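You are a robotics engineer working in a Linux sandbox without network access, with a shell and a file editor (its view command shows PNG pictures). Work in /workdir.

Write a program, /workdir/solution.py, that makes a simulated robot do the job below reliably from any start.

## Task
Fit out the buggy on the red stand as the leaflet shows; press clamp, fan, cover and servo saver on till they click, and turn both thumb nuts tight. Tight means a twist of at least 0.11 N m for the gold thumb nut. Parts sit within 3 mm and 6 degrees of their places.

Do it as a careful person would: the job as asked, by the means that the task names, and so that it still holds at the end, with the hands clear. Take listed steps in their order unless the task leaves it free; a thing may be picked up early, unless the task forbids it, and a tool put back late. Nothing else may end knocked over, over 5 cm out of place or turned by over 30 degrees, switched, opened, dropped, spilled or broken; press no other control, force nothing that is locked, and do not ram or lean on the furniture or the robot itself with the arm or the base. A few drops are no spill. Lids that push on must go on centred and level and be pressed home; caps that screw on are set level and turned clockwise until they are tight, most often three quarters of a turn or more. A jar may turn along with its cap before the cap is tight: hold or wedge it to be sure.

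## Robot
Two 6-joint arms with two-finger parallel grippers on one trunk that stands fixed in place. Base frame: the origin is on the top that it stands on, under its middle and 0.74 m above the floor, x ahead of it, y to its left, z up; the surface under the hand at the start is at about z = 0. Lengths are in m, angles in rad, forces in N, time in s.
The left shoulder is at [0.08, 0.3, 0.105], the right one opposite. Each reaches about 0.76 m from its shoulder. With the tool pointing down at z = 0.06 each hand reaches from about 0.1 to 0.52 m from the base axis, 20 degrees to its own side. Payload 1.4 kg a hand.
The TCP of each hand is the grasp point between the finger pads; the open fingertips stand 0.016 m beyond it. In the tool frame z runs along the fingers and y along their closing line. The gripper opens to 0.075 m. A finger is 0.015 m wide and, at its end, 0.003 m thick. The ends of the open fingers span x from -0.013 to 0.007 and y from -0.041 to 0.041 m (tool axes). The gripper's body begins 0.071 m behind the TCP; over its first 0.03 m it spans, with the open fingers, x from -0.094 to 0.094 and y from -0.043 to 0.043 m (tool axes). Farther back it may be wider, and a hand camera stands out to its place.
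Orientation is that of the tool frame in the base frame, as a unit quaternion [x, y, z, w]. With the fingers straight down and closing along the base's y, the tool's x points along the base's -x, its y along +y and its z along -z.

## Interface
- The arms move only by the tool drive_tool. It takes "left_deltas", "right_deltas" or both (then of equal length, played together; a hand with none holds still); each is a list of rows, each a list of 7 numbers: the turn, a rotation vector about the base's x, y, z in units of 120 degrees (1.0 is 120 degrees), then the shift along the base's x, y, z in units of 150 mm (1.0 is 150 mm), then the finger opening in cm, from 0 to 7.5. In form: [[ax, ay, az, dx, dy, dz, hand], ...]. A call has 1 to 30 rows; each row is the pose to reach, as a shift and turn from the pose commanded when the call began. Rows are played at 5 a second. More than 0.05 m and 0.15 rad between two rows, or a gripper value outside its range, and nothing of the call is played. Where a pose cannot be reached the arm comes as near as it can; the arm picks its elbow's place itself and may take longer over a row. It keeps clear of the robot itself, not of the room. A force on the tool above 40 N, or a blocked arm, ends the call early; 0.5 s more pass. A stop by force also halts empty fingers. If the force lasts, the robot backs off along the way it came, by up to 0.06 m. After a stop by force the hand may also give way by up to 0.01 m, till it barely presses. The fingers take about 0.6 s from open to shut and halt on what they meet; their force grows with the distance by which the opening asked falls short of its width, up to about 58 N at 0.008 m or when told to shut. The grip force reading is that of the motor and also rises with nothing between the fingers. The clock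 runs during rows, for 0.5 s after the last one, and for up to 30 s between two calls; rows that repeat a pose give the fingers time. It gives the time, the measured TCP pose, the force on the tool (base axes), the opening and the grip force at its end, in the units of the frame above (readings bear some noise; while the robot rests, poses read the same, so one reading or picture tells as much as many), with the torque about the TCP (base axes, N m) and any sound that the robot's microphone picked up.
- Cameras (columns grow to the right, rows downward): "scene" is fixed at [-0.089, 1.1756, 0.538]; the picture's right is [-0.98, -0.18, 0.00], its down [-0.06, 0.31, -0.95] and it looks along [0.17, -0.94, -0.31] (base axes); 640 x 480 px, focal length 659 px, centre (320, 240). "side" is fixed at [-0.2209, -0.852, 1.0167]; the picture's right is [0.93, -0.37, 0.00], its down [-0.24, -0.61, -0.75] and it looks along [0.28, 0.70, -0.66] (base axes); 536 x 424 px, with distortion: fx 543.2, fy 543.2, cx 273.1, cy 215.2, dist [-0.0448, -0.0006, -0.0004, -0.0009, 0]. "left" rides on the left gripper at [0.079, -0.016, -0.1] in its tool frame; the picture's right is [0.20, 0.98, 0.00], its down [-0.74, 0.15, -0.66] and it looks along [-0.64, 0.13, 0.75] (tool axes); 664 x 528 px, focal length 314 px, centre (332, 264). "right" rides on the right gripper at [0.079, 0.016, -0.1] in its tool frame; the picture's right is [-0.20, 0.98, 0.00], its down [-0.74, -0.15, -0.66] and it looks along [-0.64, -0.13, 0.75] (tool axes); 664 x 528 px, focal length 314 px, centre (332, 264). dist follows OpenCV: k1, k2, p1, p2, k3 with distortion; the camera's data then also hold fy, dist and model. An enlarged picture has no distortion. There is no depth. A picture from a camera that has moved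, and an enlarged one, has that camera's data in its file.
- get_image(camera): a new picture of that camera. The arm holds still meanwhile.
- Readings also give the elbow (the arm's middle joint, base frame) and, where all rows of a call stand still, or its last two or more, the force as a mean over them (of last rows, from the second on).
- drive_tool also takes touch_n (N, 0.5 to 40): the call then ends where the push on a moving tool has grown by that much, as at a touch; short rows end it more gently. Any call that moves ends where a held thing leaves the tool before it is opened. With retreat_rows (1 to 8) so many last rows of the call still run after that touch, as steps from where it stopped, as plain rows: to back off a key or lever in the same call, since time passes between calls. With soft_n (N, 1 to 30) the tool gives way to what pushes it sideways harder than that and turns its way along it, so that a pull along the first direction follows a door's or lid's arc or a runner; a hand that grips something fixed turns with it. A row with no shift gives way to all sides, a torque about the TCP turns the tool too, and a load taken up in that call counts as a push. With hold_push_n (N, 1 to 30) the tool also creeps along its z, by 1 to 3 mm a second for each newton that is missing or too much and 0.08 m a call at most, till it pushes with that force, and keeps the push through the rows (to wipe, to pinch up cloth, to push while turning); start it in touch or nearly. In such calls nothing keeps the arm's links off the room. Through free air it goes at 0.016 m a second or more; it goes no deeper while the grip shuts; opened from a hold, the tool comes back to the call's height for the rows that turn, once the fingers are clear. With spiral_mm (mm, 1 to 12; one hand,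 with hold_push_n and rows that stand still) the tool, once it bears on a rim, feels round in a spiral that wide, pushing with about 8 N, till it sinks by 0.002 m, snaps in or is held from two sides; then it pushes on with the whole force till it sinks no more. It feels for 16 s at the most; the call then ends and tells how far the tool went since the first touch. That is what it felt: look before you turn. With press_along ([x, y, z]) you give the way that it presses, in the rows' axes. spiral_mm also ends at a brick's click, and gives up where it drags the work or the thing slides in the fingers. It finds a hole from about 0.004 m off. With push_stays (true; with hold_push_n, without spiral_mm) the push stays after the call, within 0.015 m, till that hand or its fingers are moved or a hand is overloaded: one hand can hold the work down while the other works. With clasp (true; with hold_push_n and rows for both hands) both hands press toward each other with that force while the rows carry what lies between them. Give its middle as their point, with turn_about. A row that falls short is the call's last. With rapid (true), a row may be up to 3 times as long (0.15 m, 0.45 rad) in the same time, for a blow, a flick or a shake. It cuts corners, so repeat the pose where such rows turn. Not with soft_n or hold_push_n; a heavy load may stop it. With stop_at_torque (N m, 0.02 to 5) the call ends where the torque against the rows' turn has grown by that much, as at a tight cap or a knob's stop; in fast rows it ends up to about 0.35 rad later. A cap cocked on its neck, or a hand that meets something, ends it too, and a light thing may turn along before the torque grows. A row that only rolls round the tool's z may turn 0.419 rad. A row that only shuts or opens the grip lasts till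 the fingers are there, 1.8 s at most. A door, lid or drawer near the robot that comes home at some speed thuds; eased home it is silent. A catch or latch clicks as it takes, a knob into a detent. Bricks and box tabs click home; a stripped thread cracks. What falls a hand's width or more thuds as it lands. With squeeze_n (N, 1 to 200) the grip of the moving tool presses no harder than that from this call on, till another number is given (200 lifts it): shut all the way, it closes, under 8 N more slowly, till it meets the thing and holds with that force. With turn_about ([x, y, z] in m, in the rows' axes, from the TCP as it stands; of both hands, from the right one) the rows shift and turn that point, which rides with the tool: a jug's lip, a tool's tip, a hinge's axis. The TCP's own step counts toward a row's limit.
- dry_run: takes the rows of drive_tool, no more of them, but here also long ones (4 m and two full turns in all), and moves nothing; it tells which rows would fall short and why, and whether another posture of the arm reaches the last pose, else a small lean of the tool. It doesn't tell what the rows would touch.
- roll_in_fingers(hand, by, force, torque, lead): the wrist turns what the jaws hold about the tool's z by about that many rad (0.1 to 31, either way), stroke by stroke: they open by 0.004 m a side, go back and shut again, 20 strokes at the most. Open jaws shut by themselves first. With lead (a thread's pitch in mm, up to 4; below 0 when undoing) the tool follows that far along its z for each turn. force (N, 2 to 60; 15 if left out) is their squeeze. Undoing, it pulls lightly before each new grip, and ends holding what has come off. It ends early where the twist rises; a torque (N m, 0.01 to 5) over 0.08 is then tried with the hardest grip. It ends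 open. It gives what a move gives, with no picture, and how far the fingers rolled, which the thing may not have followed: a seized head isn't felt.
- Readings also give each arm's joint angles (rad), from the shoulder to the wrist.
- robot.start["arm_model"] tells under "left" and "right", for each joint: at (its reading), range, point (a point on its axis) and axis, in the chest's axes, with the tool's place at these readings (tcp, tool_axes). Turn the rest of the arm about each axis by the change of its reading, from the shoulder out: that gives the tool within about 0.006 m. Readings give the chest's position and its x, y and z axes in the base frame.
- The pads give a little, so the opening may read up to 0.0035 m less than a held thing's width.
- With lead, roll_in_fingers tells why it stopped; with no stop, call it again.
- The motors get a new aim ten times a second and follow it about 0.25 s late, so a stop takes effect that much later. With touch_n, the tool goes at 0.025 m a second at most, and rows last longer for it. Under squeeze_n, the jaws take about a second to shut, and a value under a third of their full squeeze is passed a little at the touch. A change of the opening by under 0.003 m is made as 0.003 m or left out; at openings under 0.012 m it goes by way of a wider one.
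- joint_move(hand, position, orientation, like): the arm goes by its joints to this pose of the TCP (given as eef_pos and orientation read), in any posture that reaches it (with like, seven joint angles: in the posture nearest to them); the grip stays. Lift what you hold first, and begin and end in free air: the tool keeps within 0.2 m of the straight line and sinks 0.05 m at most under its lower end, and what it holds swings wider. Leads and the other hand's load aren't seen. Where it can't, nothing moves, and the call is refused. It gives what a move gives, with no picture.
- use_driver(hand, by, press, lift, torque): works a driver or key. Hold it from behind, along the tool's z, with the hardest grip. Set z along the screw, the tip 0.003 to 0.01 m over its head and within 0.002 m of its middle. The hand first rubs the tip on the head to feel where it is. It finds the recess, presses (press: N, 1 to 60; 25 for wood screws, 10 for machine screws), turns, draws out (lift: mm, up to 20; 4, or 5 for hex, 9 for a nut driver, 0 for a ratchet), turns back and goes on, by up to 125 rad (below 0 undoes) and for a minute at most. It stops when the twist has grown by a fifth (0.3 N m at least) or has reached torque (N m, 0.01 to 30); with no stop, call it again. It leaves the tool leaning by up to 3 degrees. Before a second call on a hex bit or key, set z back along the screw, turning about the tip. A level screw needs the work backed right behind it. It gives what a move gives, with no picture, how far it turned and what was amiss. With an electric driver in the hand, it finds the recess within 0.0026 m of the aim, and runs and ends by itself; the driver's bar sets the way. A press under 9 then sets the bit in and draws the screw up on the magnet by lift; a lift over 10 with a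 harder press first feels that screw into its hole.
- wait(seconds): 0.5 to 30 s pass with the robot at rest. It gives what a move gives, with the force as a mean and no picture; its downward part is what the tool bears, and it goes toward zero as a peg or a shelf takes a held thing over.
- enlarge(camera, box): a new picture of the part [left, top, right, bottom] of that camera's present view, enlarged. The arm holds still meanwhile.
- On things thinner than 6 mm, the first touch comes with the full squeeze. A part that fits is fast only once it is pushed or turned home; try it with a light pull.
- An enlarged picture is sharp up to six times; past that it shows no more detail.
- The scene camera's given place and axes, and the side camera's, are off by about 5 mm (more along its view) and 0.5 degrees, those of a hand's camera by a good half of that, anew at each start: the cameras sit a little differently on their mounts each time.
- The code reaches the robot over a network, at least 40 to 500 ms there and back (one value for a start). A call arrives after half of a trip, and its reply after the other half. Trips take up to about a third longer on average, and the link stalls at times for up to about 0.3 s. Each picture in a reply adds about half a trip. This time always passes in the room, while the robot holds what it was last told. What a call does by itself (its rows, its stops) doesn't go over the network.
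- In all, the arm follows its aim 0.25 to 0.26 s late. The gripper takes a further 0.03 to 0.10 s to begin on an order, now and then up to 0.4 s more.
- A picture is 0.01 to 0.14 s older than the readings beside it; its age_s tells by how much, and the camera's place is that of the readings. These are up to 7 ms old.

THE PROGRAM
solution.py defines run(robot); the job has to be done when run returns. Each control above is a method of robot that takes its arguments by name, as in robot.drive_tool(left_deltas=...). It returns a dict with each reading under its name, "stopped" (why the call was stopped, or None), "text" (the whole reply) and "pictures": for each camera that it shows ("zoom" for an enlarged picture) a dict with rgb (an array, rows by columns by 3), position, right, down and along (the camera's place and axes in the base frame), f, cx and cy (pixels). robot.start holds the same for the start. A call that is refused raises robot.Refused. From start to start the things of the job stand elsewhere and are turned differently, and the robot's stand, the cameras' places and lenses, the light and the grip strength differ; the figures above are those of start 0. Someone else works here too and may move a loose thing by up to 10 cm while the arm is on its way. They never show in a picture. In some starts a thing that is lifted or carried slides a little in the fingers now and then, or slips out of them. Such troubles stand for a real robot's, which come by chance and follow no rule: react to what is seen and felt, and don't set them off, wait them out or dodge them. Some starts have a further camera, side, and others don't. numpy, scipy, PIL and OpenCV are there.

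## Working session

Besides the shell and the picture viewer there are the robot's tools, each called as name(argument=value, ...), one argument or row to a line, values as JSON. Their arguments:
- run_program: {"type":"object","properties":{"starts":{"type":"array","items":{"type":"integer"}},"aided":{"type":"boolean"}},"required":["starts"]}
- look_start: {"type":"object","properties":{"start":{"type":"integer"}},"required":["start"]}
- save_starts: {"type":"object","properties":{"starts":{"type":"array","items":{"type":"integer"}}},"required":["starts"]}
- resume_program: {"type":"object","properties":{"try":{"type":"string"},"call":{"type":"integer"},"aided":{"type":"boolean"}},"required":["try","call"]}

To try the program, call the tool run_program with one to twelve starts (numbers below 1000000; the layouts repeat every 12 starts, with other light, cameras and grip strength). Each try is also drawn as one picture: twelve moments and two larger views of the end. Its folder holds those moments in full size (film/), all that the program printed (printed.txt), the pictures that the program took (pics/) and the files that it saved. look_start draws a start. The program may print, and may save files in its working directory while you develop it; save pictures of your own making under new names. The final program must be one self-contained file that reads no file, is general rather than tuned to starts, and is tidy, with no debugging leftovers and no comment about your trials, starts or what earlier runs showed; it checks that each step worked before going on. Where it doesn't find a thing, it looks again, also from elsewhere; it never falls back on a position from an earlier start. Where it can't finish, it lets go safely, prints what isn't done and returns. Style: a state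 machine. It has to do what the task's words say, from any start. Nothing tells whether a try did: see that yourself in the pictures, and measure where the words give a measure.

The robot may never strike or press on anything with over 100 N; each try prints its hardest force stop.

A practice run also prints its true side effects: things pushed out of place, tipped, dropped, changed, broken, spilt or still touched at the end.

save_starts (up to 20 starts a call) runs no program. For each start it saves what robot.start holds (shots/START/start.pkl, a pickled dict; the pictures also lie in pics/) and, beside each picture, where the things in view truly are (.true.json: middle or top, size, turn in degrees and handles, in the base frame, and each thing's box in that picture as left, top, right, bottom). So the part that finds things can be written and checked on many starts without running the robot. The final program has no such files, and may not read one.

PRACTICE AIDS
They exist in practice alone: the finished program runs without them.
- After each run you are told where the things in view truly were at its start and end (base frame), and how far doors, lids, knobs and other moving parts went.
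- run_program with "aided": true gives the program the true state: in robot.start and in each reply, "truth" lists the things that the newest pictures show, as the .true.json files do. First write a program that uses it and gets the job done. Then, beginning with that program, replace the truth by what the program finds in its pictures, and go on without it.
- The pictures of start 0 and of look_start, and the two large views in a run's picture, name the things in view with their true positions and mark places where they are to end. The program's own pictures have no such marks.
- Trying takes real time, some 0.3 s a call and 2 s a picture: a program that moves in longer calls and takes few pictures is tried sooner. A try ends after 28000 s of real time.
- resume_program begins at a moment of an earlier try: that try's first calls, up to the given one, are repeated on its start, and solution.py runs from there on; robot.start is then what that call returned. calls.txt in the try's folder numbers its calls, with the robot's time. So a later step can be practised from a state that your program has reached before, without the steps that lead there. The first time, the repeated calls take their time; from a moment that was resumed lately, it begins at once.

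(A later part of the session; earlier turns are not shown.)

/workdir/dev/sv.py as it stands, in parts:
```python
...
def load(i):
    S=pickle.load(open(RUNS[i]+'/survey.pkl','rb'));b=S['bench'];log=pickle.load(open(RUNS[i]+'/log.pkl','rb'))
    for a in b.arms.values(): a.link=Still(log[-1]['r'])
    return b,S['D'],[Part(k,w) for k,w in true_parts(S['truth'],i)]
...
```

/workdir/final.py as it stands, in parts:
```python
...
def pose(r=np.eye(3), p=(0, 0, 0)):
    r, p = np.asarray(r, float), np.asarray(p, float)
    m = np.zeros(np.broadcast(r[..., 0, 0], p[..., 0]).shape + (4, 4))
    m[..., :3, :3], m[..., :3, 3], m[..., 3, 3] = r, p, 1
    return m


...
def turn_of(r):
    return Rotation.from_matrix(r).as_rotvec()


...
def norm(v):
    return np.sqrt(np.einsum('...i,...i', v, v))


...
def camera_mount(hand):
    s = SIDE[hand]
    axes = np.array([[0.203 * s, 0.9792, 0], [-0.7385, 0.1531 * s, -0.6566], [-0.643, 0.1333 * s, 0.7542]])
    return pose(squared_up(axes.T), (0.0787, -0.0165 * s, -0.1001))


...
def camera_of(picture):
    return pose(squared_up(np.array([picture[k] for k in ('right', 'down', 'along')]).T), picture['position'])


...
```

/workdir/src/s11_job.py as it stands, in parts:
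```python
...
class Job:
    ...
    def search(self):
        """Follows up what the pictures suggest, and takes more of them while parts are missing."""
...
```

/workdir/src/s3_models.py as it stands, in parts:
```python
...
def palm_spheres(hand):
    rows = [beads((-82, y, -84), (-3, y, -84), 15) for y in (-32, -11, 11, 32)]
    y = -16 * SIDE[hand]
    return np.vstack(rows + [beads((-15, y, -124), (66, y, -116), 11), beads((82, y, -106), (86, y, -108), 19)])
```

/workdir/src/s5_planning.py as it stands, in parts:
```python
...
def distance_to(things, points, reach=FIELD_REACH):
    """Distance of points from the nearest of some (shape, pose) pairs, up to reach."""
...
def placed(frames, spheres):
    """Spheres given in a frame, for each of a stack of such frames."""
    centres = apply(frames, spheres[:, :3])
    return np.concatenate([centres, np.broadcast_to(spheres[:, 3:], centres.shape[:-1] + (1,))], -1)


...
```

View /workdir/pics/a.png

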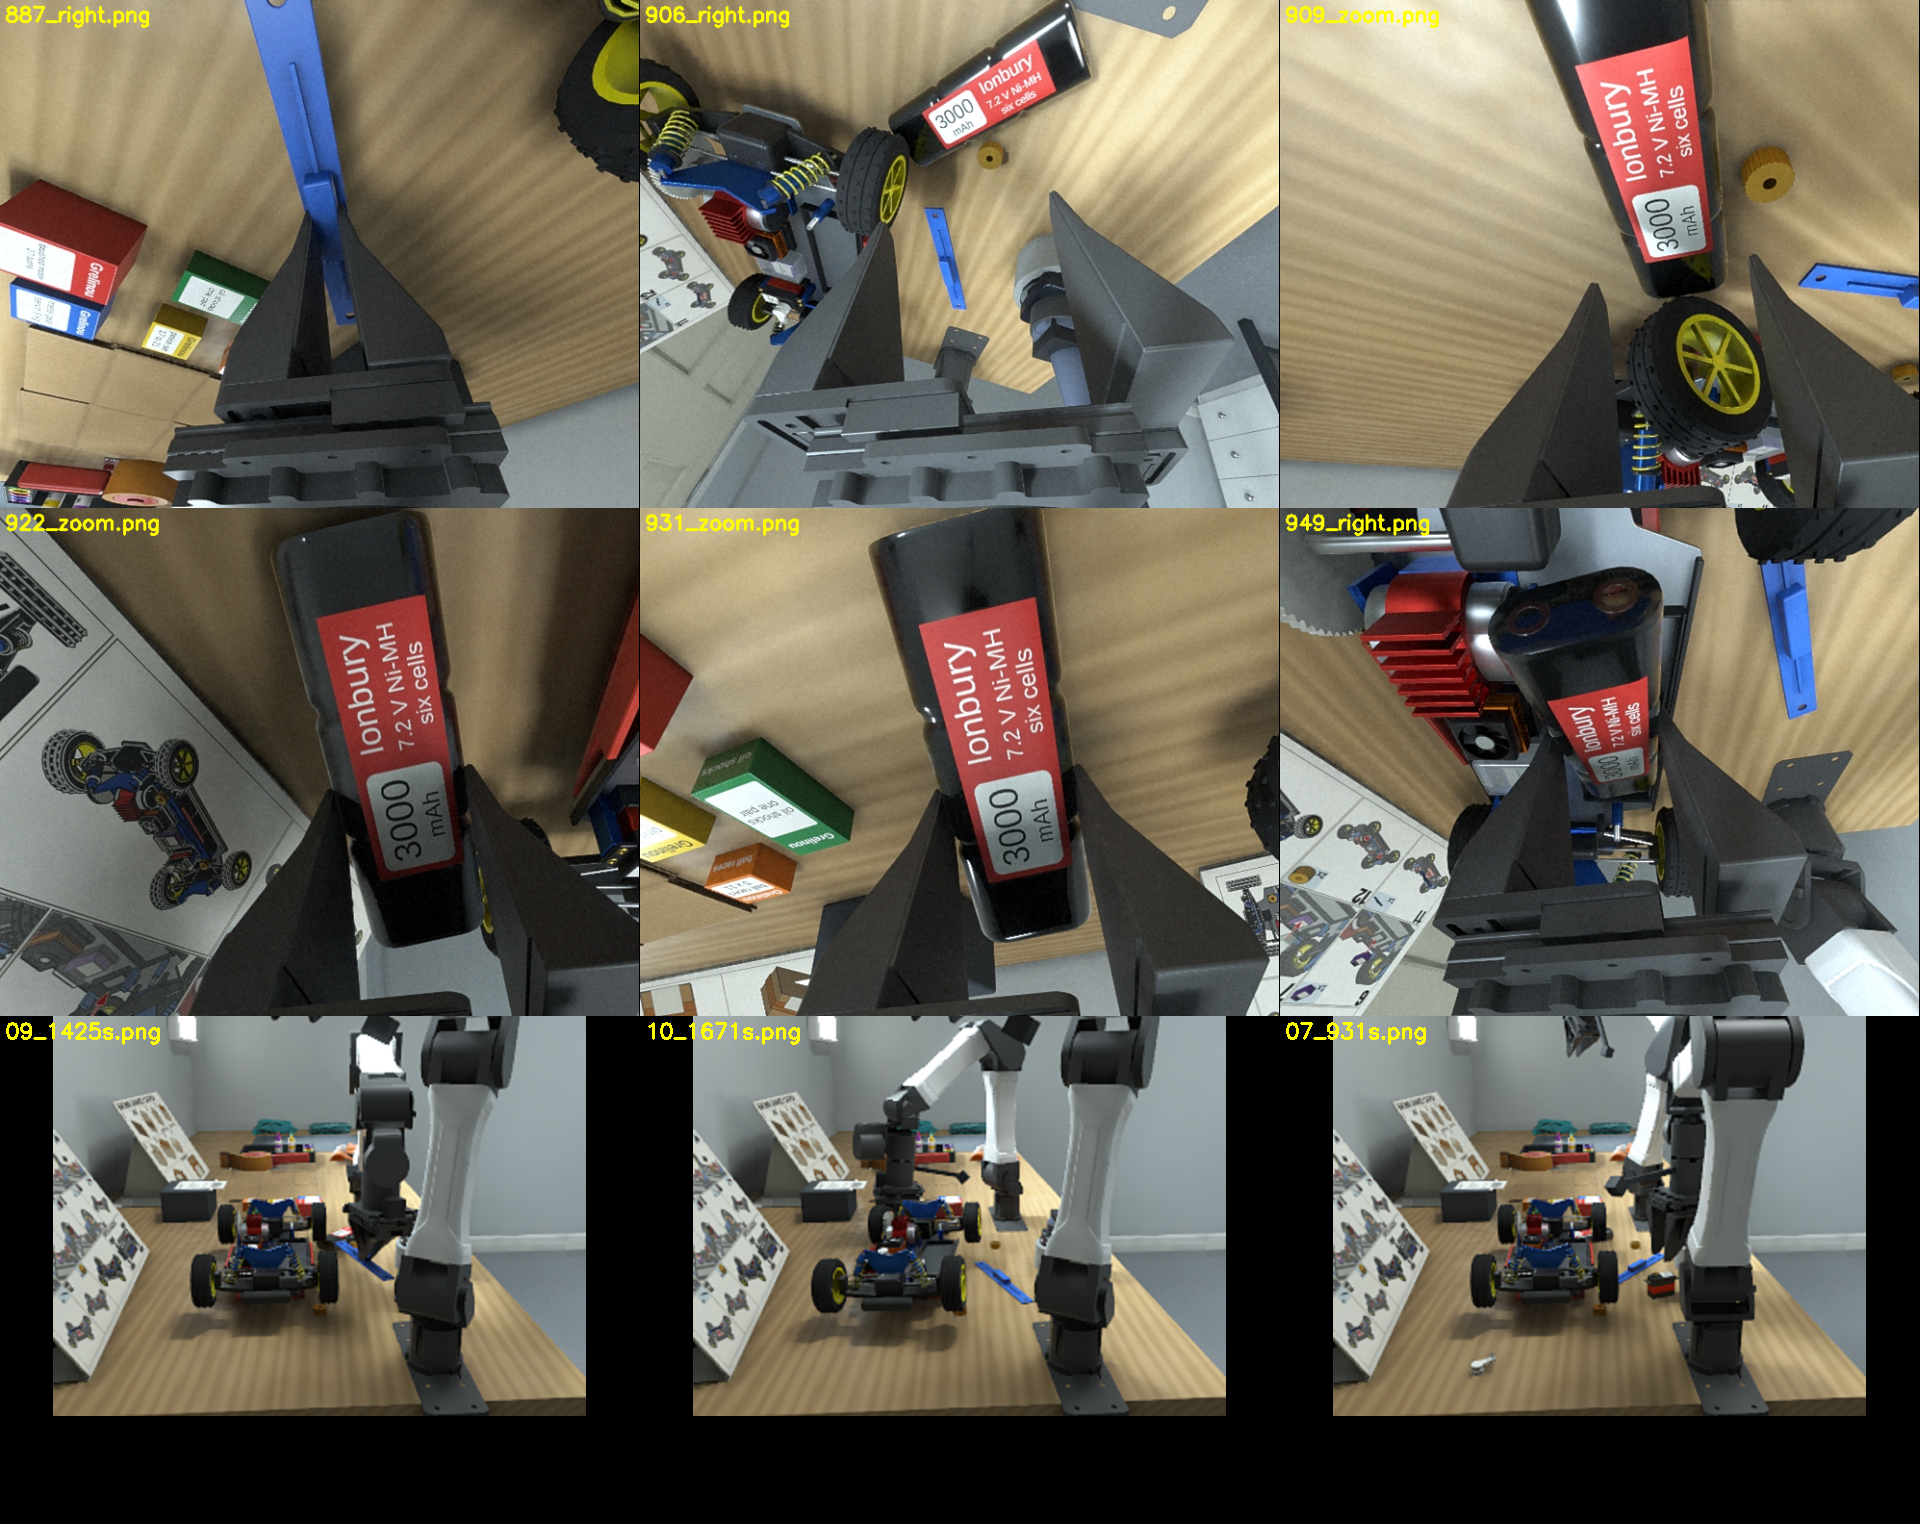

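```bash
cd /workdir; cat > solution.py <<'E'
def run(robot):
    s = robot.start
    print({k: s[k] for k in s if k.startswith('right_') or k == 'clock'})
E
cat runs/043_start76/pics/922_zoom.json; echo; cat runs/043_start76/pics/909_zoom.json; sed -n 140,170p src/s3_models.py
```

```text
{"position": [0.3967, -0.0344, 0.1442], "right": [-0.9748, 0.214, 0.0631], "down": [0.1575, 0.4601, 0.8738], "along": [0.1579, 0.8617, -0.4822], "f": 407.8, "cx": 406.9, "cy": 343.2, "age_s": 0.048}
{"position": [0.044, -0.1956, 0.1434], "right": [-0.5385, 0.8369, 0.0985], "down": [0.4678, 0.1997, 0.861], "along": [0.7009, 0.5096, -0.4991], "f": 407.8, "cx": 399.9, "cy": 343.2, "age_s": 0.046}                pinches=[(90, 20, spots((-18, 18), [0], (18, 27))), (0, 54, spots([0], (0, -6, 6), [23]))],
                sides=[Y, -Y, X - 0.28 * Z, -X - 0.28 * Z, Z + 0.27 * X])


def saver_kind():
    arm = prism('white', [(-5.2, 0), (5.2, 0), (3.1, 23.9), (-3.1, 23.9)], 2, 7.9, 11)
    bore = disc('silver', 2, 6, -0.02, 1, sides=16)
    shape = Shape([disc('white', 2, 15, 0, 11, sides=24), arm, bore], [disc('any', 2, 5, 11, 17, (0, 20.5), 10)])
    grips = [(heading, 15, spots([0], [0], (3, 5))) for heading in (0, -20, 20)]
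    pinches = [(heading, 15, spots([0], [0], [4])) for heading in (-38, 38)] + [(0, 7.5, spots([0], [17], [5]))]
    pinches += [(90 - 10 * s, 31.6, [(x * s, 8.4 + 0.18 * x, z)]) for s in (-1, 1) for x, z in ((3.6, 8), (0.5, 9.8))]
    return Kind('servo saver', shape, [(22, 76, DECK + 38)], grips, 3.5, button=(0, 0, 11), base='servo', pinches=pinches,
                sides=[X + 0.18 * Y, -X + 0.18 * Y, Z])


def pack_kind():
    section = [(s * (11.7 + 12 * np.cos(a)), 12 + 12 * np.sin(a)) for a in np.linspace(-1, 1, 9) * np.pi / 2 for s in (1, -1)]
    shape = Shape([prism('black', section, 1, -66.3, 66.3), block('label', 31, (-47.3, 36.3), (23.5, 24.1)),
                   block('white', 24.9, (-1.5, 33.8), (23.5, 24.15))])
    grips = [(0, 47, spots([0], (0, -12, 12, -24, 24), [9]))]
    return Kind('pack', shape, [(-36, 0, DECK)], grips, 7, corner=(0, 67.5), weight=3,
                pinches=[(0, 47, spots([0], (-36, 36, -47, 47, -58, 58), [9]))])


def strap_kind():
    shape = Shape([block('blue', 20, 178, (0, 2.4)), block('blue', 11.4, 43.3, (2.4, 13.1))],
                  [block('blue', 2.5, 126, (2.4, 4))] + [disc('any', 2, 8, 0, 2.45, (0, y), 12) for y in (-80, 80)])
    return Kind('strap', shape, [(-36, 0, 67)], [(0, 11.5, spots([0], (0, -13, 13), [6]))], 11, turns=2)


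def nut_kind():
```

resume_program(
  try="043_start76",
  call=867,
)

```text
start 76: the program ran to its end; ended at 1595 s after 0 calls; force stops 0; side effects: buggy pack is still touched; buggy front right is still touched; picture: runs/045_start76/film.png
truly, at the start (base frame, m): silver buggy motor middle [0.417, -0.024, 0.018], turned -165.0 degrees; orange speed controller middle [0.138, 0.213, 0.012], turned -74.0 degrees; purple receiver middle [0.193, 0.297, 0.008], turned 110.0 degrees; red banded servo middle [0.112, 0.112, 0.021], turned 19.0 degrees; long stick pack middle [0.219, -0.136, 0.012], turned -152.0 degrees; blue battery strap middle [0.308, -0.226, 0.007], turned 2.0 degrees; red finned motor clamp middle [0.377, -0.158, 0.013], turned -132.0 degrees; black cooling fan middle [0.424, 0.037, 0.006], turned 70.0 degrees; clear receiver cover middle [0.295, 0.213, 0.01], turned -12.0 degrees; white servo saver middle [0.342, 0.301, 0.006], turned 34.0 degrees; gold thumb nut middle [0.194, 0.167, 0.006], turned -55.0 degrees; gold thumb nut middle [0.11, -0.102, 0.006], turned 74.0 degrees; club address label middle [0.45, -0.358, 0.075], turned -90.0 degrees; label feeder middle [0.476, -0.358, 0.038], turned -90.0 degrees; front right buggy wheel middle [0.357, 0.175, 0.062], turned to -0.0 degrees (shut 0.0, open 360.0); boxed shocks middle [0.292, -0.32, 0.011], turned -90.0 degrees
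truly, at the end (base frame, m): silver buggy motor middle [0.289, -0.002, 0.066], turned -10.0 degrees; orange speed controller middle [0.296, 0.048, 0.057], turned 80.0 degrees; purple receiver middle [0.304, 0.096, 0.053], turned -100.0 degrees; red banded servo middle [0.312, 0.14, 0.065], turned -100.0 degrees; long stick pack middle [0.41, 0.041, 0.015], turned -87.0 degrees; blue battery strap middle [0.119, 0.058, 0.007], turned 110.0 degrees; red finned motor clamp middle [0.286, -0.001, 0.08], turned -99.0 degrees; black cooling fan middle [0.297, 0.048, 0.071], turned 170.0 degrees; clear receiver cover middle [0.303, 0.096, 0.055], turned -100.0 degrees; white servo saver middle [0.305, 0.149, 0.088], turned -100.0 degrees; gold thumb nut middle [0.194, 0.167, 0.006], turned -55.0 degrees; gold thumb nut middle [0.11, -0.102, 0.006], turned 74.0 degrees; front right buggy wheel middle [0.375, 0.184, 0.059], turned to 19.3 degrees (shut 0.0, open 360.0); buggy chassis middle [0.27, 0.08, 0.081], turned -100.0 degrees; rear right buggy wheel middle [0.331, -0.072, 0.062], turned to 0.6 degrees (shut 0.0, open 360.0); buggy leaflet middle [0.587, 0.116, 0.133], turned -84.0 degrees
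truly, parts that move: front right buggy wheel turns from 0 (shut) to 360 (open) degrees: -0 at the start, -0 to 19.3 on the way, 19.3 at the end; front left buggy wheel turns from 0 (shut) to 360 (open) degrees: -0 at the start, -0 to 0.6 on the way, 0.6 at the end; rear right buggy wheel turns from 0 (shut) to 360 (open) degrees: -0 at the start, -0 to 0.6 on the way, 0.6 at the end; rear left buggy wheel turns from 0 (shut) to 360 (open) degrees: -0 at the start, -56.2 to -0 on the way, -56.2 at the end; brown spares carton left bottom flap turns from 90 (shut) to 0 (open) degrees: 0 at the start, 0 to 0 on the way, 0 at the end; brown spares carton left wall turns from 90 (shut) to 0 (open) degrees: 2 at the start, 2 to 2 on the way, 2 at the end
{'clock': 1595.4, 'right_eef_pos': [0.4028, 0.0556, 0.0255], 'right_orientation': [0.706, -0.699, 0.104, -0.042], 'right_force': [-13.1, -9.0, 28.9], 'right_wrist_torque': [1.82, -0.45, 1.02], 'right_opening': 0.0455, 'right_gripper_force': 52.0, 'right_joint angles': [0.93, 1.206, 0.0, 0.37, 1.51, 1.789, -0.656], 'right_elbow': [0.219, -0.086, 0.1992]}
```

```bash
cd /workdir; cat > dev/z1.py <<'E'
import sys;sys.path.insert(0,'/workdir/src');sys.path.insert(0,'/workdir/dev')
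from s7_grasps import *
import json
np.set_printoptions(precision=1,suppress=True,linewidth=160)
T=pose(Rotation.from_quat([0.706, -0.699, 0.104, -0.042]).as_matrix(),np.array([0.4028, 0.0556, 0.0255]))
print(T[:3,:3]*100)
for n in (909,922,931):
    j=json.load(open(f'runs/043_start76/pics/{n}_zoom.json'))
    T0=camera_of(j)@inv(camera_mount('right'))
    print(n,T0[:3,3]*1000,np.arccos(-T0[2,2])/DEG,turn_of(T0[:3,:3].T@T[:3,:3])/DEG)
    print(T0[:3,:3]*100)
    P=placed(T0,palm_spheres('right'))
    B=pose(p=np.array([0.27,0.054+0.0-0.009+0.0,0]))
    d=distance_to([(BUGGY,B)],P[:,:3])-P[:,3];print('room',d.min()*1000)
P=placed(T,palm_spheres('right'))
d=distance_to([(BUGGY,B)],P[:,:3])-P[:,3]
for k in np.argsort(d)[:3]: print(palm_spheres('right')[k]*1000,P[k]*1000,d[k]*1000)
E
python dev/z1.py
```

```text
[[  0.1 -97.9  20.6]
 [-99.6  -1.9  -8.6]
 [  8.8 -20.5 -97.5]]
909 [ 131.6 -131.4   75. ] 19.6564449993206 [  6.8  19.1 -48.7]
[[-68.7 -69.2  22.1]
 [-64.5  72.1  25.3]
 [-33.5   3.1 -94.2]]
room 61.0
922 [416.3  73.8  77.9] 20.373729294254705 [11.  25.2 -4. ]
[[  -2.  -100.     1.6]
 [ -93.7    2.4   34.8]
 [ -34.8   -0.8  -93.7]]
room 42.083462089300156
931 [ 277.7 -189.1   71.1] 18.4697518861207 [  -2.2    7.8 -102.7]
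[[-92.8  19.8  31.5]
 [ 19.7  98.   -3.6]
 [-31.6   2.8 -94.8]]
room 54.44286888837814
[-82.  32. -84.  15.] [354.1 143.9  93.6  15. ] -5.849621593952178
[-82.  11. -84.  15.] [374.7 144.3  97.9  15. ] -2.805046141147613
[-68.8  32.  -84.   15. ] [354.2 130.8  94.8  15. ] 4.926181063055993
```

resume_program(
  try="043_start76",
  call=863,
)

```text
start 76: the program ran to its end; ended at 1588 s after 0 calls; force stops 0; side effects: buggy pack is still touched; picture: runs/046_start76/film.png
truly, at the start (base frame, m): silver buggy motor middle [0.417, -0.024, 0.018], turned -165.0 degrees; orange speed controller middle [0.138, 0.213, 0.012], turned -74.0 degrees; purple receiver middle [0.193, 0.297, 0.008], turned 110.0 degrees; red banded servo middle [0.112, 0.112, 0.021], turned 19.0 degrees; long stick pack middle [0.219, -0.136, 0.012], turned -152.0 degrees; blue battery strap middle [0.308, -0.226, 0.007], turned 2.0 degrees; red finned motor clamp middle [0.377, -0.158, 0.013], turned -132.0 degrees; black cooling fan middle [0.424, 0.037, 0.006], turned 70.0 degrees; clear receiver cover middle [0.295, 0.213, 0.01], turned -12.0 degrees; white servo saver middle [0.342, 0.301, 0.006], turned 34.0 degrees; gold thumb nut middle [0.194, 0.167, 0.006], turned -55.0 degrees; gold thumb nut middle [0.11, -0.102, 0.006], turned 74.0 degrees; club address label middle [0.45, -0.358, 0.075], turned -90.0 degrees; label feeder middle [0.476, -0.358, 0.038], turned -90.0 degrees; front right buggy wheel middle [0.357, 0.175, 0.062], turned to -0.0 degrees (shut 0.0, open 360.0); boxed shocks middle [0.292, -0.32, 0.011], turned -90.0 degrees
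truly, at the end (base frame, m): silver buggy motor middle [0.287, -0.01, 0.066], turned -9.0 degrees; orange speed controller middle [0.294, 0.04, 0.057], turned 81.0 degrees; purple receiver middle [0.302, 0.088, 0.053], turned -99.0 degrees; red banded servo middle [0.31, 0.132, 0.065], turned -99.0 degrees; long stick pack middle [0.417, 0.07, 0.052], turned -89.0 degrees; blue battery strap middle [0.119, 0.058, 0.007], turned 110.0 degrees; red finned motor clamp middle [0.285, -0.01, 0.081], turned -98.0 degrees; black cooling fan middle [0.295, 0.04, 0.071], turned 170.0 degrees; clear receiver cover middle [0.302, 0.088, 0.055], turned -99.0 degrees; white servo saver middle [0.303, 0.141, 0.088], turned -100.0 degrees; gold thumb nut middle [0.194, 0.167, 0.006], turned -55.0 degrees; gold thumb nut middle [0.11, -0.102, 0.006], turned 74.0 degrees; front right buggy wheel middle [0.373, 0.176, 0.059], turned to 0.6 degrees (shut 0.0, open 360.0); buggy chassis middle [0.268, 0.071, 0.081], turned -99.0 degrees; buggy leaflet middle [0.587, 0.116, 0.133], turned -84.0 degrees; rear right buggy wheel middle [0.33, -0.08, 0.062], turned to 0.6 degrees (shut 0.0, open 360.0)
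truly, parts that move: front right buggy wheel turns from 0 (shut) to 360 (open) degrees: -0 at the start, -0 to 0.6 on the way, 0.6 at the end; front left buggy wheel turns from 0 (shut) to 360 (open) degrees: -0 at the start, -0 to 0.6 on the way, 0.6 at the end; rear right buggy wheel turns from 0 (shut) to 360 (open) degrees: -0 at the start, -0 to 0.6 on the way, 0.6 at the end; rear left buggy wheel turns from 0 (shut) to 360 (open) degrees: -0 at the start, -56.2 to -0 on the way, -56.2 at the end; brown spares carton left bottom flap turns from 90 (shut) to 0 (open) degrees: 0 at the start, 0 to 0 on the way, 0 at the end; brown spares carton left wall turns from 90 (shut) to 0 (open) degrees: 2 at the start, 2 to 2 on the way, 2 at the end
{'clock': 1588.1, 'right_eef_pos': [0.4161, 0.074, 0.0782], 'right_orientation': [-0.688, 0.704, 0.121, 0.128], 'right_force': [-0.3, -0.3, -2.3], 'right_wrist_torque': [0.03, 0.02, 0.0], 'right_opening': 0.0455, 'right_gripper_force': 50.9, 'right_joint angles': [0.789, 1.005, 0.0, 0.506, 1.363, 1.333, -0.726], 'right_elbow': [0.231, -0.128, 0.2462]}
```

```bash
cd /workdir; cp bak/solution_043.py solution.py
cat src/s8_sighting.py; cat dev/r.py
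```

```text
from s7_grasps import *  # DEV

# ----------------------------------------------------------------------------------------------------------------------
# Sightings: of the fingers, of the buggy, and of parts whose place is roughly known
# ----------------------------------------------------------------------------------------------------------------------
FAR_HALF = [166, 0, 498, 264]


def corners_round(kind, where, pad=0.012):
    return apply(where, np.array(list(itertools.product(*zip(kind.shape.low - pad, kind.shape.high + pad)))))


def zoom_on(arm, points, most=4.0):
    return box_round(apply(inv(arm.tool() @ arm.mount), points), 1.3, most)


def fit_mount(sight):
    """Finds how the camera sits on the hand from where the fingers show."""
    arm, shape, guess = sight.arm, sight.hand[0], inv(camera_mount(sight.arm.hand))
    starts = [best_shift(sight.views[0], shape, shifted(guess, Z * depth * MM), reach=20) for depth in range(-9, 10, 3)]
    fits = [Fit(sight.views, shape, guess, [0.004] * 3 + [0.006] * 3, (), (12, 6, 3, 3), start=where)
            for where, _ in sorted(starts, key=lambda start: -start[1])[:3]]
    fit = max(fits, key=lambda fit: fit.score)
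    note('mount', arm.hand, fit.score, step_of(inv(guess) @ fit.where) * 1000)  # DEV
    arm.mount = inv(fit.where)
    sight.camera = arm.tool(sight.q) @ arm.mount
    return fit.score


def fit_buggy(bench, sight):
    """Fits the buggy in a sight and lets the arm learn from it; gives the buggy's pose as the arm believed it, or None."""
    arm, view, guess = sight.arm, sight.views[0], inv(sight.camera)
    others = sight.seen([part.thing for part in bench.parts if part is not arm.load])
    others += [(arm.load.kind.shape, inv(arm.mount) @ arm.held)] if arm.load else []
    starts = [guess]
    if len(arm.fixes) < 3:
        axis = unit(apply(guess, BUGGY.middle))
        shifts = [best_shift(view, BUGGY, pose(turn(axis * k * 2.5 * DEG)) @ guess, others, 60) for k in range(-4, 5)]
        starts = [where for where, _ in sorted(shifts, key=lambda shift: -shift[1])[:3]]
    elif len(arm.fixes) < 8:
        starts = [best_shift(view, BUGGY, guess, others, 24)[0], guess]
    finest = max(view.f for view in sight.views)
    for start in starts:
        fit = Fit(sight.views, BUGGY, guess, arm.doubt(sight) * 9, others, (0.025 * finest, 0.014 * finest, 6, 3.5), start)
        note('buggy', arm.hand, fit.score, fit.points, step_of(sight.camera @ fit.where) * 1000); show(fit, 'b')  # DEV
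        as_believed = fit.points > 400 and np.less(apart(guess, fit.where), (0.003, 0.015)).all()
        if fit.score > (0.42 if as_believed else 0.6) and fit.points > 80:
            arm.learn(sight.q, fit)
            sight.camera = inv(fit.where)
            return arm.tool(sight.q) @ arm.mount @ fit.where
    return None


def free_views(bench, arm, targets, distances, elevations, margin, count):
    """Some postures, drawn by chance, in which the arm's camera faces one of the targets and the arm has room."""
    azimuths = np.arange(12) * 30 * DEG + bench.random.random()
    cameras = cameras_facing(np.zeros(3), distances, np.radians(elevations), azimuths)
    cameras = shifted(bench.random.choice(cameras, 4000), bench.random.choice(targets, 4000))
    q, reach = arm.solve(cameras @ inv(arm.mount))
    q, space, found = q[reach > 0.06], bench.planned_space(arm, None), []
    for first in range(0, len(q), 100):
        if len(found) < count:
            found += list(q[first:first + 100][space.all(q[first:first + 100]) > margin])
    return found[:count]


def calibrate(bench, arm, fixes):
    """Shows the arm the buggy from several sides, till it knows where its hand truly is; yields the sights."""
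    for _ in range(3 * fixes):
        if len(arm.fixes) >= fixes:
            return
        if len(arm.fixes) < 2:
            views = free_views(bench, arm, [Z * 0.05], [0.3, 0.33], [50, 65, 80], 0.05, 30)
        else:
            targets = bench.random.uniform((-0.06, -0.1, 0.05), (0.06, 0.1, 0.05), (30, 3))
            views = free_views(bench, arm, targets, [0.2, 0.24, 0.3], [35, 45, 55, 70, 85], 0.035, 30)
        if views:
            known = np.array([q for q, *_ in arm.fixes] or [arm.q])
            sign = 1 if arm.fixes else -1
            bench.travel(arm, max(views, key=lambda q: sign * norm(known - q).min()), OPEN)
            sight = arm.look([None, FAR_HALF])
            if not arm.fixes:
                fit_mount(sight)
            if fit_buggy(bench, sight) is not None:
                yield sight
    raise Trouble(f'the {arm.hand} camera does not make out the buggy')


def fit_part(bench, sight, part, spread, search=0.0, shaded=False):
    """Fits a part near its believed pose; the spread is in the world's axes, the search an angle in the picture."""
    view, shape, guess = sight.views[-1], part.kind.shape, inv(sight.camera) @ part.where
    others = sight.seen([thing for thing in bench.things(part) if thing[0].exact])
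    middle, fits = pose(part.where[:3, :3].T, shape.middle), []

    def fitted(start, near=guess):
        return Fit([view], shape, near, covariance_in(middle, spread), others, (view.f * 0.015, 8, 5), start, shaded)

    for yaw in (0, -6, 6, -12, 12) if search and part.kind is not NUT else (0,):
        start = guess @ middle @ flat(0, 0, 0, yaw * DEG) @ inv(middle)
        fits.append(fitted(best_shift(view, shape, start, others, view.f * search)[0] if search else start))
        if fits[-1].score > 0.8:
            break
    fit = max(fits, key=lambda fit: fit.score)
    if search and part.kind in (STRAP, PACK):
        slides = np.arange(0.007, 0.03 if fit.score > 0.85 else 0.075, 0.007)
        fits += [fitted(start, start) for start in fit.where @ flat(0, np.r_[slides, -slides])]
        fit = max(fits, key=lambda other: other.score + 0.01 * (other is fit))
    note('part', part.kind.name, fit.score, fit.points, (sight.camera @ fit.where - part.where)[:3, 3] * 1000, turn_of((sight.camera @ fit.where @ inv(part.where))[:3, :3]) / DEG); show(fit, 'p')  # DEV
    return fit


def fit_placed(bench, sight, part, seat):
    """Fits a part that has been let go on its seat. It may also lie on the rim, with one side or with all."""
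    kind, fits = part.kind, []
    rises = [pose(turn(np.cross(side, Z) * kind.rim / (2 * side @ side)), Z * kind.rim / 2) for side in sides(kind)]
    for off in [np.eye(4), pose(p=Z * (kind.drop if kind is NUT else kind.rim))] + rises:
        part.where = seat @ off
        fits.append(fit_part(bench, sight, part, [0.002] * 3 + [0.02, 0.02, 0.06], 0.03 * bool(fits), True))
        if fits[0].score > 0.93:
            break
    fit = max(fits, key=lambda fit: fit.score + 0.03 * (fit is fits[0]))
    part.where = sight.camera @ fit.where
    return fit


def sides(kind):
    """The middles of those sides of a part that can get caught on a rim."""
    axes = {MOTOR: [X], PACK: [Y], STRAP: [Y], SAVER: [], NUT: []}.get(kind, [X, Y])
    return [sign * axis * (kind.shape.high - kind.shape.low) / 2 for axis in axes for sign in (-1, 1)]


def is_home(kind, where, seat):
    """Whether a part lies flat on its seat."""
    off = inv(seat) @ where
    heights = apply(off, [*sides(kind), np.zeros(3)])[:, 2]
    note('home?', heights.max() * 1000, np.ptp(heights) * 1000, off[:2, 3] * 1000, yaw_of(off) / DEG)  # DEV
    return (max(heights.max(), np.ptp(heights)) < np.clip(0.6 * kind.rim, 0.0024, 0.0036) and norm(off[:2, 3]) < 0.0045
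            and (kind is NUT or abs(yaw_of(off)) < 6 * DEG))


def fit_load(bench, sight):
    """Fits the part in the hand. The fingers centre it and square it up along their closing line, but it may have slid."""
    arm, view, shape = sight.arm, sight.views[-1], sight.arm.load.kind.shape
    others = sight.seen([thing for thing in bench.things(arm.load) if thing[0].exact])
    spin, down = 0.1 if arm.load.kind is SAVER else 0.015, unit(-sight.tool[2, :3] * (1, 0, 1))

    def fitted(slide, tilt, looseness):
        held = pose(p=TIP + slide * down) @ pose(rot(1, tilt)) @ pose(p=-TIP) @ arm.held
        spread = [0.002 * looseness, 0.0004, 0.001 * looseness, 0.012, 0.04 * looseness, spin]
        prior = covariance_in(inv(held) @ pose(p=TIP), spread)
        return Fit([view], shape, inv(arm.mount) @ held, prior, others, (view.f * 0.02, 8, 5), shaded=True)

    fit = fitted(0, 0, 1)
    if fit.score < 0.75:
        tried = [(slide * MM, 0) for slide in (4, 8, 12, 16)] + [(0, tilt * DEG) for tilt in (-25, -12, 12, 25)]
        other = max((fitted(*guess, 2.5) for guess in tried), key=lambda fit: fit.score)
        fit = other if other.score > fit.score + 0.1 else fit
    note('load', arm.load.kind.name, fit.score, fit.points, (arm.mount @ fit.where - arm.held)[:3, 3] * 1000, turn_of((arm.mount @ fit.where @ inv(arm.held))[:3, :3]) / DEG); show(fit, 'l')  # DEV
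    return fit
"""experiment runner: logging link, checkpoints, aided survey"""
import zlib,sys,os,pickle,time,copyreg,glob,traceback
sys.path[:0]=['/workdir/src','/workdir/dev']
import devlog
from s10_finder import *
from devtruth import *
from f1 import BB
from x import true_parts
np.set_printoptions(precision=4,suppress=True,linewidth=170)
def kind_named(n): return next(k for k in KIT if k.name==n)
copyreg.pickle(Kind,lambda k:(kind_named,(k.name,)))
def rebuild(c,d):
    o=c.__new__(c);o.__dict__.update(d);return o
copyreg.pickle(Table,lambda t:(rebuild,(Table,{k:v for k,v in vars(t).items() if k!='clutter'})))
def unzipped(d):
    d=dict(d);d['colours']=np.frombuffer(zlib.decompress(d['colours']),np.int32).reshape(d['size'][::-1]);return rebuild(Record,d)
copyreg.pickle(Record,lambda r:(unzipped,({**vars(r),'colours':zlib.compress(r.colours.tobytes(),1)},)))
copyreg.pickle(type(BUGGY),lambda x:(the_buggy,()))
def the_buggy(): return BUGGY
def start_no(): return int(os.getcwd().split('start')[-1])
def nolink(): return None
class LogLink(Link):
    limit=1500
    def __init__(s,robot,n=0):
        super().__init__(robot);s.start=start_no();s.log=[None]*n;s.seen={};s.truth=None;s.chassis=BB(start_no());s.take(robot.start)
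        devlog.LINK=s;devlog.F=open('out.txt','w');devlog.T0=time.time()
    def __reduce__(s): return nolink,()
    def take(s,r):
        if r.get('truth'):
            s.truth=r['truth']
            for t in s.truth:
                if kind_of(t): s.seen[t['name'],tuple(t['centre']) if 'gold' in t['name'] else 0]=t
                if t['name']=='buggy chassis': s.chassis=flat(*t['centre'][:2],0,(t['yaw']+90)*DEG)@flat(0,-.009)
    def call(s,name,**k):
        if time.time()-devlog.T0>s.limit: raise TimeoutError('dev limit')
        t=time.time();r=super().call(name,**k);s.take(r)
        s.log.append(dict(n=len(s.log)+1,name=name,args=k,r={a:b for a,b in r.items() if a!='pictures'},dt=time.time()-t))
        if r.get('heard') or r.get('stopped'): note('   HEARD',r.get('heard'),r.get('stopped'))
        if 'out of reach' in r['text']: note('   REACH',r['text'].split('as far as the arm can')[1].split('\n')[0])
        return r
    def save(s): pickle.dump(s.log,open('log.pkl','wb'))
def checkpoint(L,state,tag=''):
    L.call('wait',seconds=.5);pickle.dump(state,open(f'ck{len(L.log)}.pkl','wb'));note('CHECKPOINT',tag)
def restore(robot,path):
    n=int(path.split('ck')[-1]);L=LogLink(robot,n);b=pickle.load(open(glob.glob('/workdir/runs/'+path.replace('/','*/')+'.pkl')[0],'rb'))
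    for a in getattr(b,'bench',b).arms.values(): a.link=L
    return L,b
def opts(b,p,where,seated=False): return [Options(b.planned_space(a,p),p.kind,where,seated) for a in b.arms.values()]
def lean(h): return round(np.degrees(np.arccos(min(1,-h.tool[2,2]))))
from s11_job import *
class Aided(Job):
    stop=None;marks=('choose','seat')
    def attempt(s,state):
        n=state.__name__
        s.troubles-=n=='recover'
        if n=='give_up' or s.troubles<0 or n=='search' and s.rounds>6 or s.stop and s.stop(s,n): checkpoint(devlog.LINK,(s.__dict__,n),f'{n} {s.step}');return None
        if n in s.marks and not getattr(s,'resumed',0): checkpoint(devlog.LINK,(s.__dict__,n),f'{n} {s.step}')
        s.resumed=0;return super().attempt(state)
def mend(job):
    """attributes that older checkpoints lack"""
    for k,v in dict(link=devlog.LINK,placed=False,clicks=0,rakings=0,wanted=[MOTOR],stuck=None,pushed=None,trouble=None,unsurveyed=None,raked_from=[]).items(): job.__dict__.setdefault(k,v)
    for a in job.bench.arms.values(): a.__dict__.setdefault('failures',[]);a.__dict__.setdefault('shyness',.005)
    if getattr(job,'finder',None): job.finder.__dict__.setdefault('fallen',set())
    for p in job.bench.parts: p.__dict__.setdefault('detours',0)
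    t=job.bench.table
    if not hasattr(t,'beyond'): t.beyond=np.zeros_like(t.bare);t.trim();t.lean_back()
def go_on(robot,path=None,stop=None,cls=Aided,step=None,limit=1500,troubles=6,profile=False):
    """runs the job from a checkpoint ('013/ck45') or from the start"""
    if path:
        n=int(path.split('ck')[-1]);L=LogLink(robot,n);D=pickle.load(open(glob.glob('/workdir/runs/'+path.replace('/','*/')+'.pkl')[0],'rb'))
        if isinstance(D,Bench): job=cls.__new__(cls);job.bench=D;job.step=job.setbacks=0;name='choose'
        else: job=cls.__new__(cls);job.__dict__.update(D[0] if isinstance(D[0],dict) else D[0].__dict__);name=D[1]
        for a in job.bench.arms.values(): a.link=L
        job.resumed=1;mend(job);job.link=L
        if step is not None: job.step=step
    else: L=LogLink(robot);job=cls(L);name='locate'
    cls.stop=staticmethod(stop) if stop else None;L.limit=limit;job.troubles=troubles;cv2.setNumThreads(1)
    if profile:
        import cProfile;pr=cProfile.Profile();pr.enable()
    try: job.run(getattr(job,name))
    except Exception: traceback.print_exc(file=devlog.F)
    finally:
        L.save();note('END cpu',time.process_time(),'step',job.step)
        if profile: pr.dump_stats('prof.bin')
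    return job
```

```bash
cd /workdir; grep -h "versus\|held\|load" runs/04[0-2]*/out.txt | head -8; echo; for r in runs/040_start5*; do grep -A12 "MOVE pack" $r/out.txt | cut -c1-170 | grep -v "^.*buggy" | head -9; done 2>/dev/null | head -60
```

```text
155 1091s load strap 0.97 334 [-0.4 -0.12 -0.2] [0.04 -0.04 -0.1]
167 1123s load strap 0.98 339 [0.13 0.13 0.03] [0.21 0.07 0.01]
194 1223s load motor 0.87 520 [-1.6 -0.02 1.91] [-0.03 -0.46 -0.1]
197 1226s load motor 0.91 489 [-0.32 -0.03 0.35] [-0.04 -0.1 -0.05]
228 1305s load clamp 0.93 527 [1.04 0.1 -2.54] [1.85 1.72 3.2]
247 1343s load clamp 0.97 376 [0.22 0.29 -0.11] [-0.97 -0.04 0.45]
250 1346s load clamp 0.98 382 [-0.03 -0.02 -0.02] [-0.07 -0.04 0.01]
281 1415s load speed controller 0.95 714 [-0.95 0.05 5.3] [-0.5 0.66 -0.36]

633 1945s MOVE pack right 0.96 6.0 > 0.04 6.0 [-225.0 -10.0 0] 0 tip [0 0 9.0] w 47.0
636 1951s part pack 0.73 591 [0.55 1.08 -0.78] [0.11 -0.18 -0.51]
636 1951s    truth pack at [19.0 -190.0 12.0] yaw 19.0 tilt 0 | error [-0.39 0.67 -0.78] 0.45
641 1954s grip [-0.53 -0.21 0.11] 46.0 47.0 58.7 [0.4 1.2 3.0]
642 1956s lifted 46.0 [-0.3 0.2 -4.1] [-1.78 -0.44 -4.2]
644 1960s load pack 0.81 982 [-2.82 -0.78 1.15] [-1.31 -0.57 -0.02]
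650 1964s put down [0.42 1.1 -1.36 0.4 -0.15 0.08] [-0.6 -0.3 1]
654 1966s CHECKPOINT choose 8
654 1969s MOVE pack left 0 0 > 0.08 0 seat 0 tip [0 0 9.0] w 47.0
645 1892s MOVE pack right 0.24 0 > 0.13 0 [-175.0 65.0 0] 0 tip [0 0 9.0] w 47.0
648 1899s part pack 0.68 1000 [-1.15 1.78 -0.38] [0.15 0.13 -0.14]
648 1899s    truth pack at [-138.0 -54.0 12.0] yaw -169.0 tilt 0 | error [0.74 1.21 -0.38] 0.64
655 1903s grip [-0.13 0.58 0.87] 45.9 47.0 53.7 [0 -1.1 -0.2]
656 1904s lifted 45.9 [-0.6 -0.4 -5.1] [0.5 0.65 -2.56]
658 1909s load pack 0.62 1002 [-0.73 -1.05 1.62] [-2.91 -0.7 0.3]
664 1913s put down [-0.05 0.29 0.7 0.02 0.23 -0.06] [0.2 -1.2 0.5]
668 1916s CHECKPOINT choose 8
668 1917s MOVE pack left 0.08 0 > 0.08 0 seat 0 tip [0 0 9.0] w 47.0
566 1892s MOVE pack right 1.05 6.0 > 0.73 6.0 [-175.0 65.0 0] 0 tip [0 -12.0 9.0] w 47.0
569 1900s part pack 0.78 763 [0.49 -0.12 -0.78] [0.16 0.06 0.37]
569 1900s    truth pack at [-84.0 -204.0 12.0] yaw 75.0 tilt 0 | error [-1.57 -1.26 -0.78] 0.25
572 1903s grip [0.33 -0.08 -0.89] 46.1 47.0 56.4 [1.6 -0.4 2.2]
573 1904s lifted 46.1 [-0.2 1 -5.1] [0.9 -0.25 -2.71]
575 1911s load pack 0.78 1032 [0.72 -0.64 0.12] [-1 0.33 0.26]
581 1915s put down [-1.43 1.78 0.37 0.47 0.07 0.15] [-0.9 -1.2 2.9]
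585 1917s CHECKPOINT choose 8
585 1918s MOVE pack left 0.03 0 > 0.08 0 seat 0 tip [0 0 9.0] w 47.0
```

```bash
cd /workdir; cat > dev/z2.py <<'E'
import glob,re,sys,numpy as np
rows=[]
for f in sorted(sum([glob.glob(f'runs/{r}_*/out.txt') for r in sys.argv[1:]],[])):
    mv=None
    for l in open(f):
        if ' MOVE ' in l: mv=l;first=True;lift=None;grip=None
        elif ' grip [' in l: grip=l.split('] ')[1].split()[:3]
        elif ' lifted ' in l: lift=l.split('lifted')[1].split()[0]
        elif ' load ' in l and mv:
            v=re.findall(r'\[([^\]]*)\]',l);s,t=[np.array(x.split(),float) for x in v[:2]]
            name=re.search(r'load ([a-z ]+)',l).group(1).strip();sc=float(l.split(name)[1].split()[0])
            tip=re.search(r'tip \[([^\]]*)\]',mv).group(1)
            rows.append((name,f.split('/')[1],l.split()[0],first,sc,np.linalg.norm(s),t[1],s,t,tip,grip,lift));first=False
import collections
print(len(rows),sum(r[3] for r in rows))
for r in rows:
    if r[5]>7 or abs(r[6])>7 or r[4]<0.5 or (r[0]=='pack' and r[3] and r[9]!='0 0 9.0'): print(*r[:5],r[7],r[8],'tip',r[9],r[10],r[11])
E
python dev/z2.py 037 038 040 041 042
```

```text
729 408
pack 037_start46 690 True 0.79 [-0.82 -0.64  0.52] [-1.41  0.39  0.14] tip 0 -12.0 9.0 ['45.8', '47.0', '56.5'] 45.8
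servo saver 037_start47 790 True 0.73 [-0.36 -0.29  1.49] [ 0.14 18.6  -0.43] tip 0 0 3 ['13.9', '15.0', '49.4'] 13.9
servo saver 037_start47 793 False 0.63 [-0.87  0.09  0.09] [ 0.08 -8.8   2.22] tip 0 0 3 ['13.9', '15.0', '49.4'] 13.9
pack 038_start51 719 True 0.83 [-1.78 -0.06  0.87] [-2.14 -0.71  0.68] tip 0 12.0 9.0 ['45.8', '47.0', '49.6'] 45.8
pack 038_start52 857 True 0.77 [-0.4   0.98  0.07] [ 0.89 -0.07  0.58] tip 0 -24.0 9.0 ['46.1', '47.0', '52.6'] 46.1
clamp 038_start53 182 True 0.58 [-0.77 -0.33 -4.9 ] [  0.36 -10.5   -1.94] tip 0 0 3.5 ['42.4', '43.8', '59.4'] 42.4
clamp 040_start57 186 True 0.25 [ 0.6   0.3  -1.75] [ -0.16 -26.6    2.19] tip 0 0 3.5 ['42.6', '43.8', '53.9'] 42.3
clamp 040_start57 222 True 0.36 [-0.62  0.03  0.46] [0.   1.62 1.16] tip 0 0 3.5 ['42.6', '43.8', '53.5'] 42.6
servo saver 040_start57 600 True 0.53 [-1.4   0.54 -1.77] [ -1.82 -24.1   -9.5 ] tip 0 0 4.0 ['13.4', '15.0', '53.4'] 13.4
pack 040_start58 575 True 0.78 [ 0.72 -0.64  0.12] [-1.    0.33  0.26] tip 0 -12.0 9.0 ['46.1', '47.0', '56.4'] 46.1
clamp 040_start62 294 True 0.45 [-0.71  0.11  0.46] [-0.28  0.45  0.03] tip 0 0 6.5 ['42.1', '43.8', '57.9'] 42.1
pack 040_start63 702 True 0.77 [-1.66 -0.31  0.83] [-1.53 -0.49  0.67] tip 0 12.0 9.0 ['45.9', '47.0', '49.9'] 45.9
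strap 040_start64 330 True 0.97 [-10.6   0.3   4.1] [ -0.36 -25.7    0.64] tip 0 13.0 8.2 ['10.9', '11.5', '52.9'] 10.9
pack 040_start64 842 True 0.87 [-0.1   0.98  0.87] [ 1.21 -0.28  0.13] tip 0 -12.0 9.0 ['45.9', '47.0', '53.4'] 45.9
pack 040_start65 557 True 0.75 [-0.93  0.27  0.02] [ 1.43 -0.04 -0.52] tip 0 36.0 9.0 ['46.1', '47.0', '59.4'] 46.1
servo saver 042_start72 249 True 0.61 [ 1.13  0.1  -0.18] [ -0.38 -22.3   -1.64] tip 0 0 3.0 ['13.4', '15.0', '57.8'] 13.4
speed controller 042_start74 347 True 0.4 [-0.55 -0.16  1.26] [-0.45  0.08 -0.18] tip 0 0 9.0 ['33.3', '34.0', '58.1'] 33.3
speed controller 042_start74 366 True 0.38 [-0.89 -0.38  0.15] [-0.02 -0.94 -0.14] tip 0 0 9.0 ['33.3', '34.0', '58.2'] 33.3
```

```bash
cd /workdir; for f in runs/03[78]_*/out.txt runs/04[012]_*/out.txt; do grep -B2 "HEARD.*left the tool" $f | cut -c1-110 | sed "s|^|$(echo $f | cut -c6-16) |"; done | head -70; grep -h "left the tool" runs/043_*/printed.txt | cut -c1-90
```

```text
038_start50 390 768s grip [0.51 -1.71 0.38] 10.7 11.5 57.7 [0.4 1.1 -0.7]
038_start50 391 770s lifted 10.7 [0.8 0.9 -2.9] [0.8 -4.1 -5.1]
038_start50 392 781s    HEARD None stopped in row 30 (left hand): the held thing left the tool; the commanded pose is now 
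040_start57 439 1503s    truth servo at [-196.0 98.0 21.0] yaw -66.0 tilt 0 | error [-0.24 -0.61 -0.4] -0.3
040_start57 446 1506s grip [1.3 0.38 2.2] 19.3 20.0 53.6 [-0.2 0.8 0.5]
040_start57 447 1507s    HEARD None stopped in row 5 (left hand): the held thing left the tool; the commanded pose is now 
040_start59 339 1499s raked [-21.9 21.9 0] [-0.9 0.63 -0.73 -0.14 0.57 -0.04] [2.2 0.1 -0.8]
040_start59 340 1507s aside 1.58 [-200.0 65.0 0]
040_start59 342 1559s    HEARD None stopped in row 14 (left hand): the held thing left the tool; the commanded pose is now
040_start62 193 1237s    truth clamp at [102.0 -215.0 13.0] yaw -180.0 tilt 90 | error [1.11 -0.36 -0.6] -81.3
040_start62 200 1241s grip [0.65 0.12 1.14] 42.4 43.8 58.0 [-0.7 -1 -0.2]
040_start62 201 1242s    HEARD None stopped in row 6 (right hand): the held thing left the tool; the commanded pose is now
040_start66 122 990s    truth motor at [265.0 -241.0 18.0] yaw -88.0 tilt 0 | error [-0.06 -0.25 0.81] -0.51
040_start66 128 994s grip [0.21 1.27 -0.95] 35.0 36.0 56.5 [-2 0.6 0]
040_start66 129 995s    HEARD None stopped in row 6 (right hand): the held thing left the tool; the commanded pose is now 
040_start66 --
040_start66 144 1051s grip [-0.14 0.16 -0.46] 35.0 36.0 56.4 [-3.1 -0.4 0.1]
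040_start66 145 1053s lifted 35.0 [0.4 -0.3 -2.7] [-0.97 -0.19 -7.0]
040_start66 146 1058s    HEARD thud stopped in row 9 (right hand): the held thing left the tool; the commanded pose is now
  563 s: setback, as the left arm stopped: stopped in row 10 (left hand): the held thing l
 1292 s: setback, as the left arm stopped: stopped in row 7 (left hand): the held thing le
  478 s: setback, as the left arm stopped: stopped in row 1 (left hand): the held thing le
  589 s: setback, as the left arm stopped: stopped in row 6 (left hand): the held thing le
  317 s: setback, as the right arm stopped: stopped in row 6 (right hand): the held thing 
 1272 s: setback, as the left arm stopped: stopped in row 6 (left hand): the held thing le
 1359 s: setback, as the left arm stopped: stopped in row 1 (left hand): the held thing le
```

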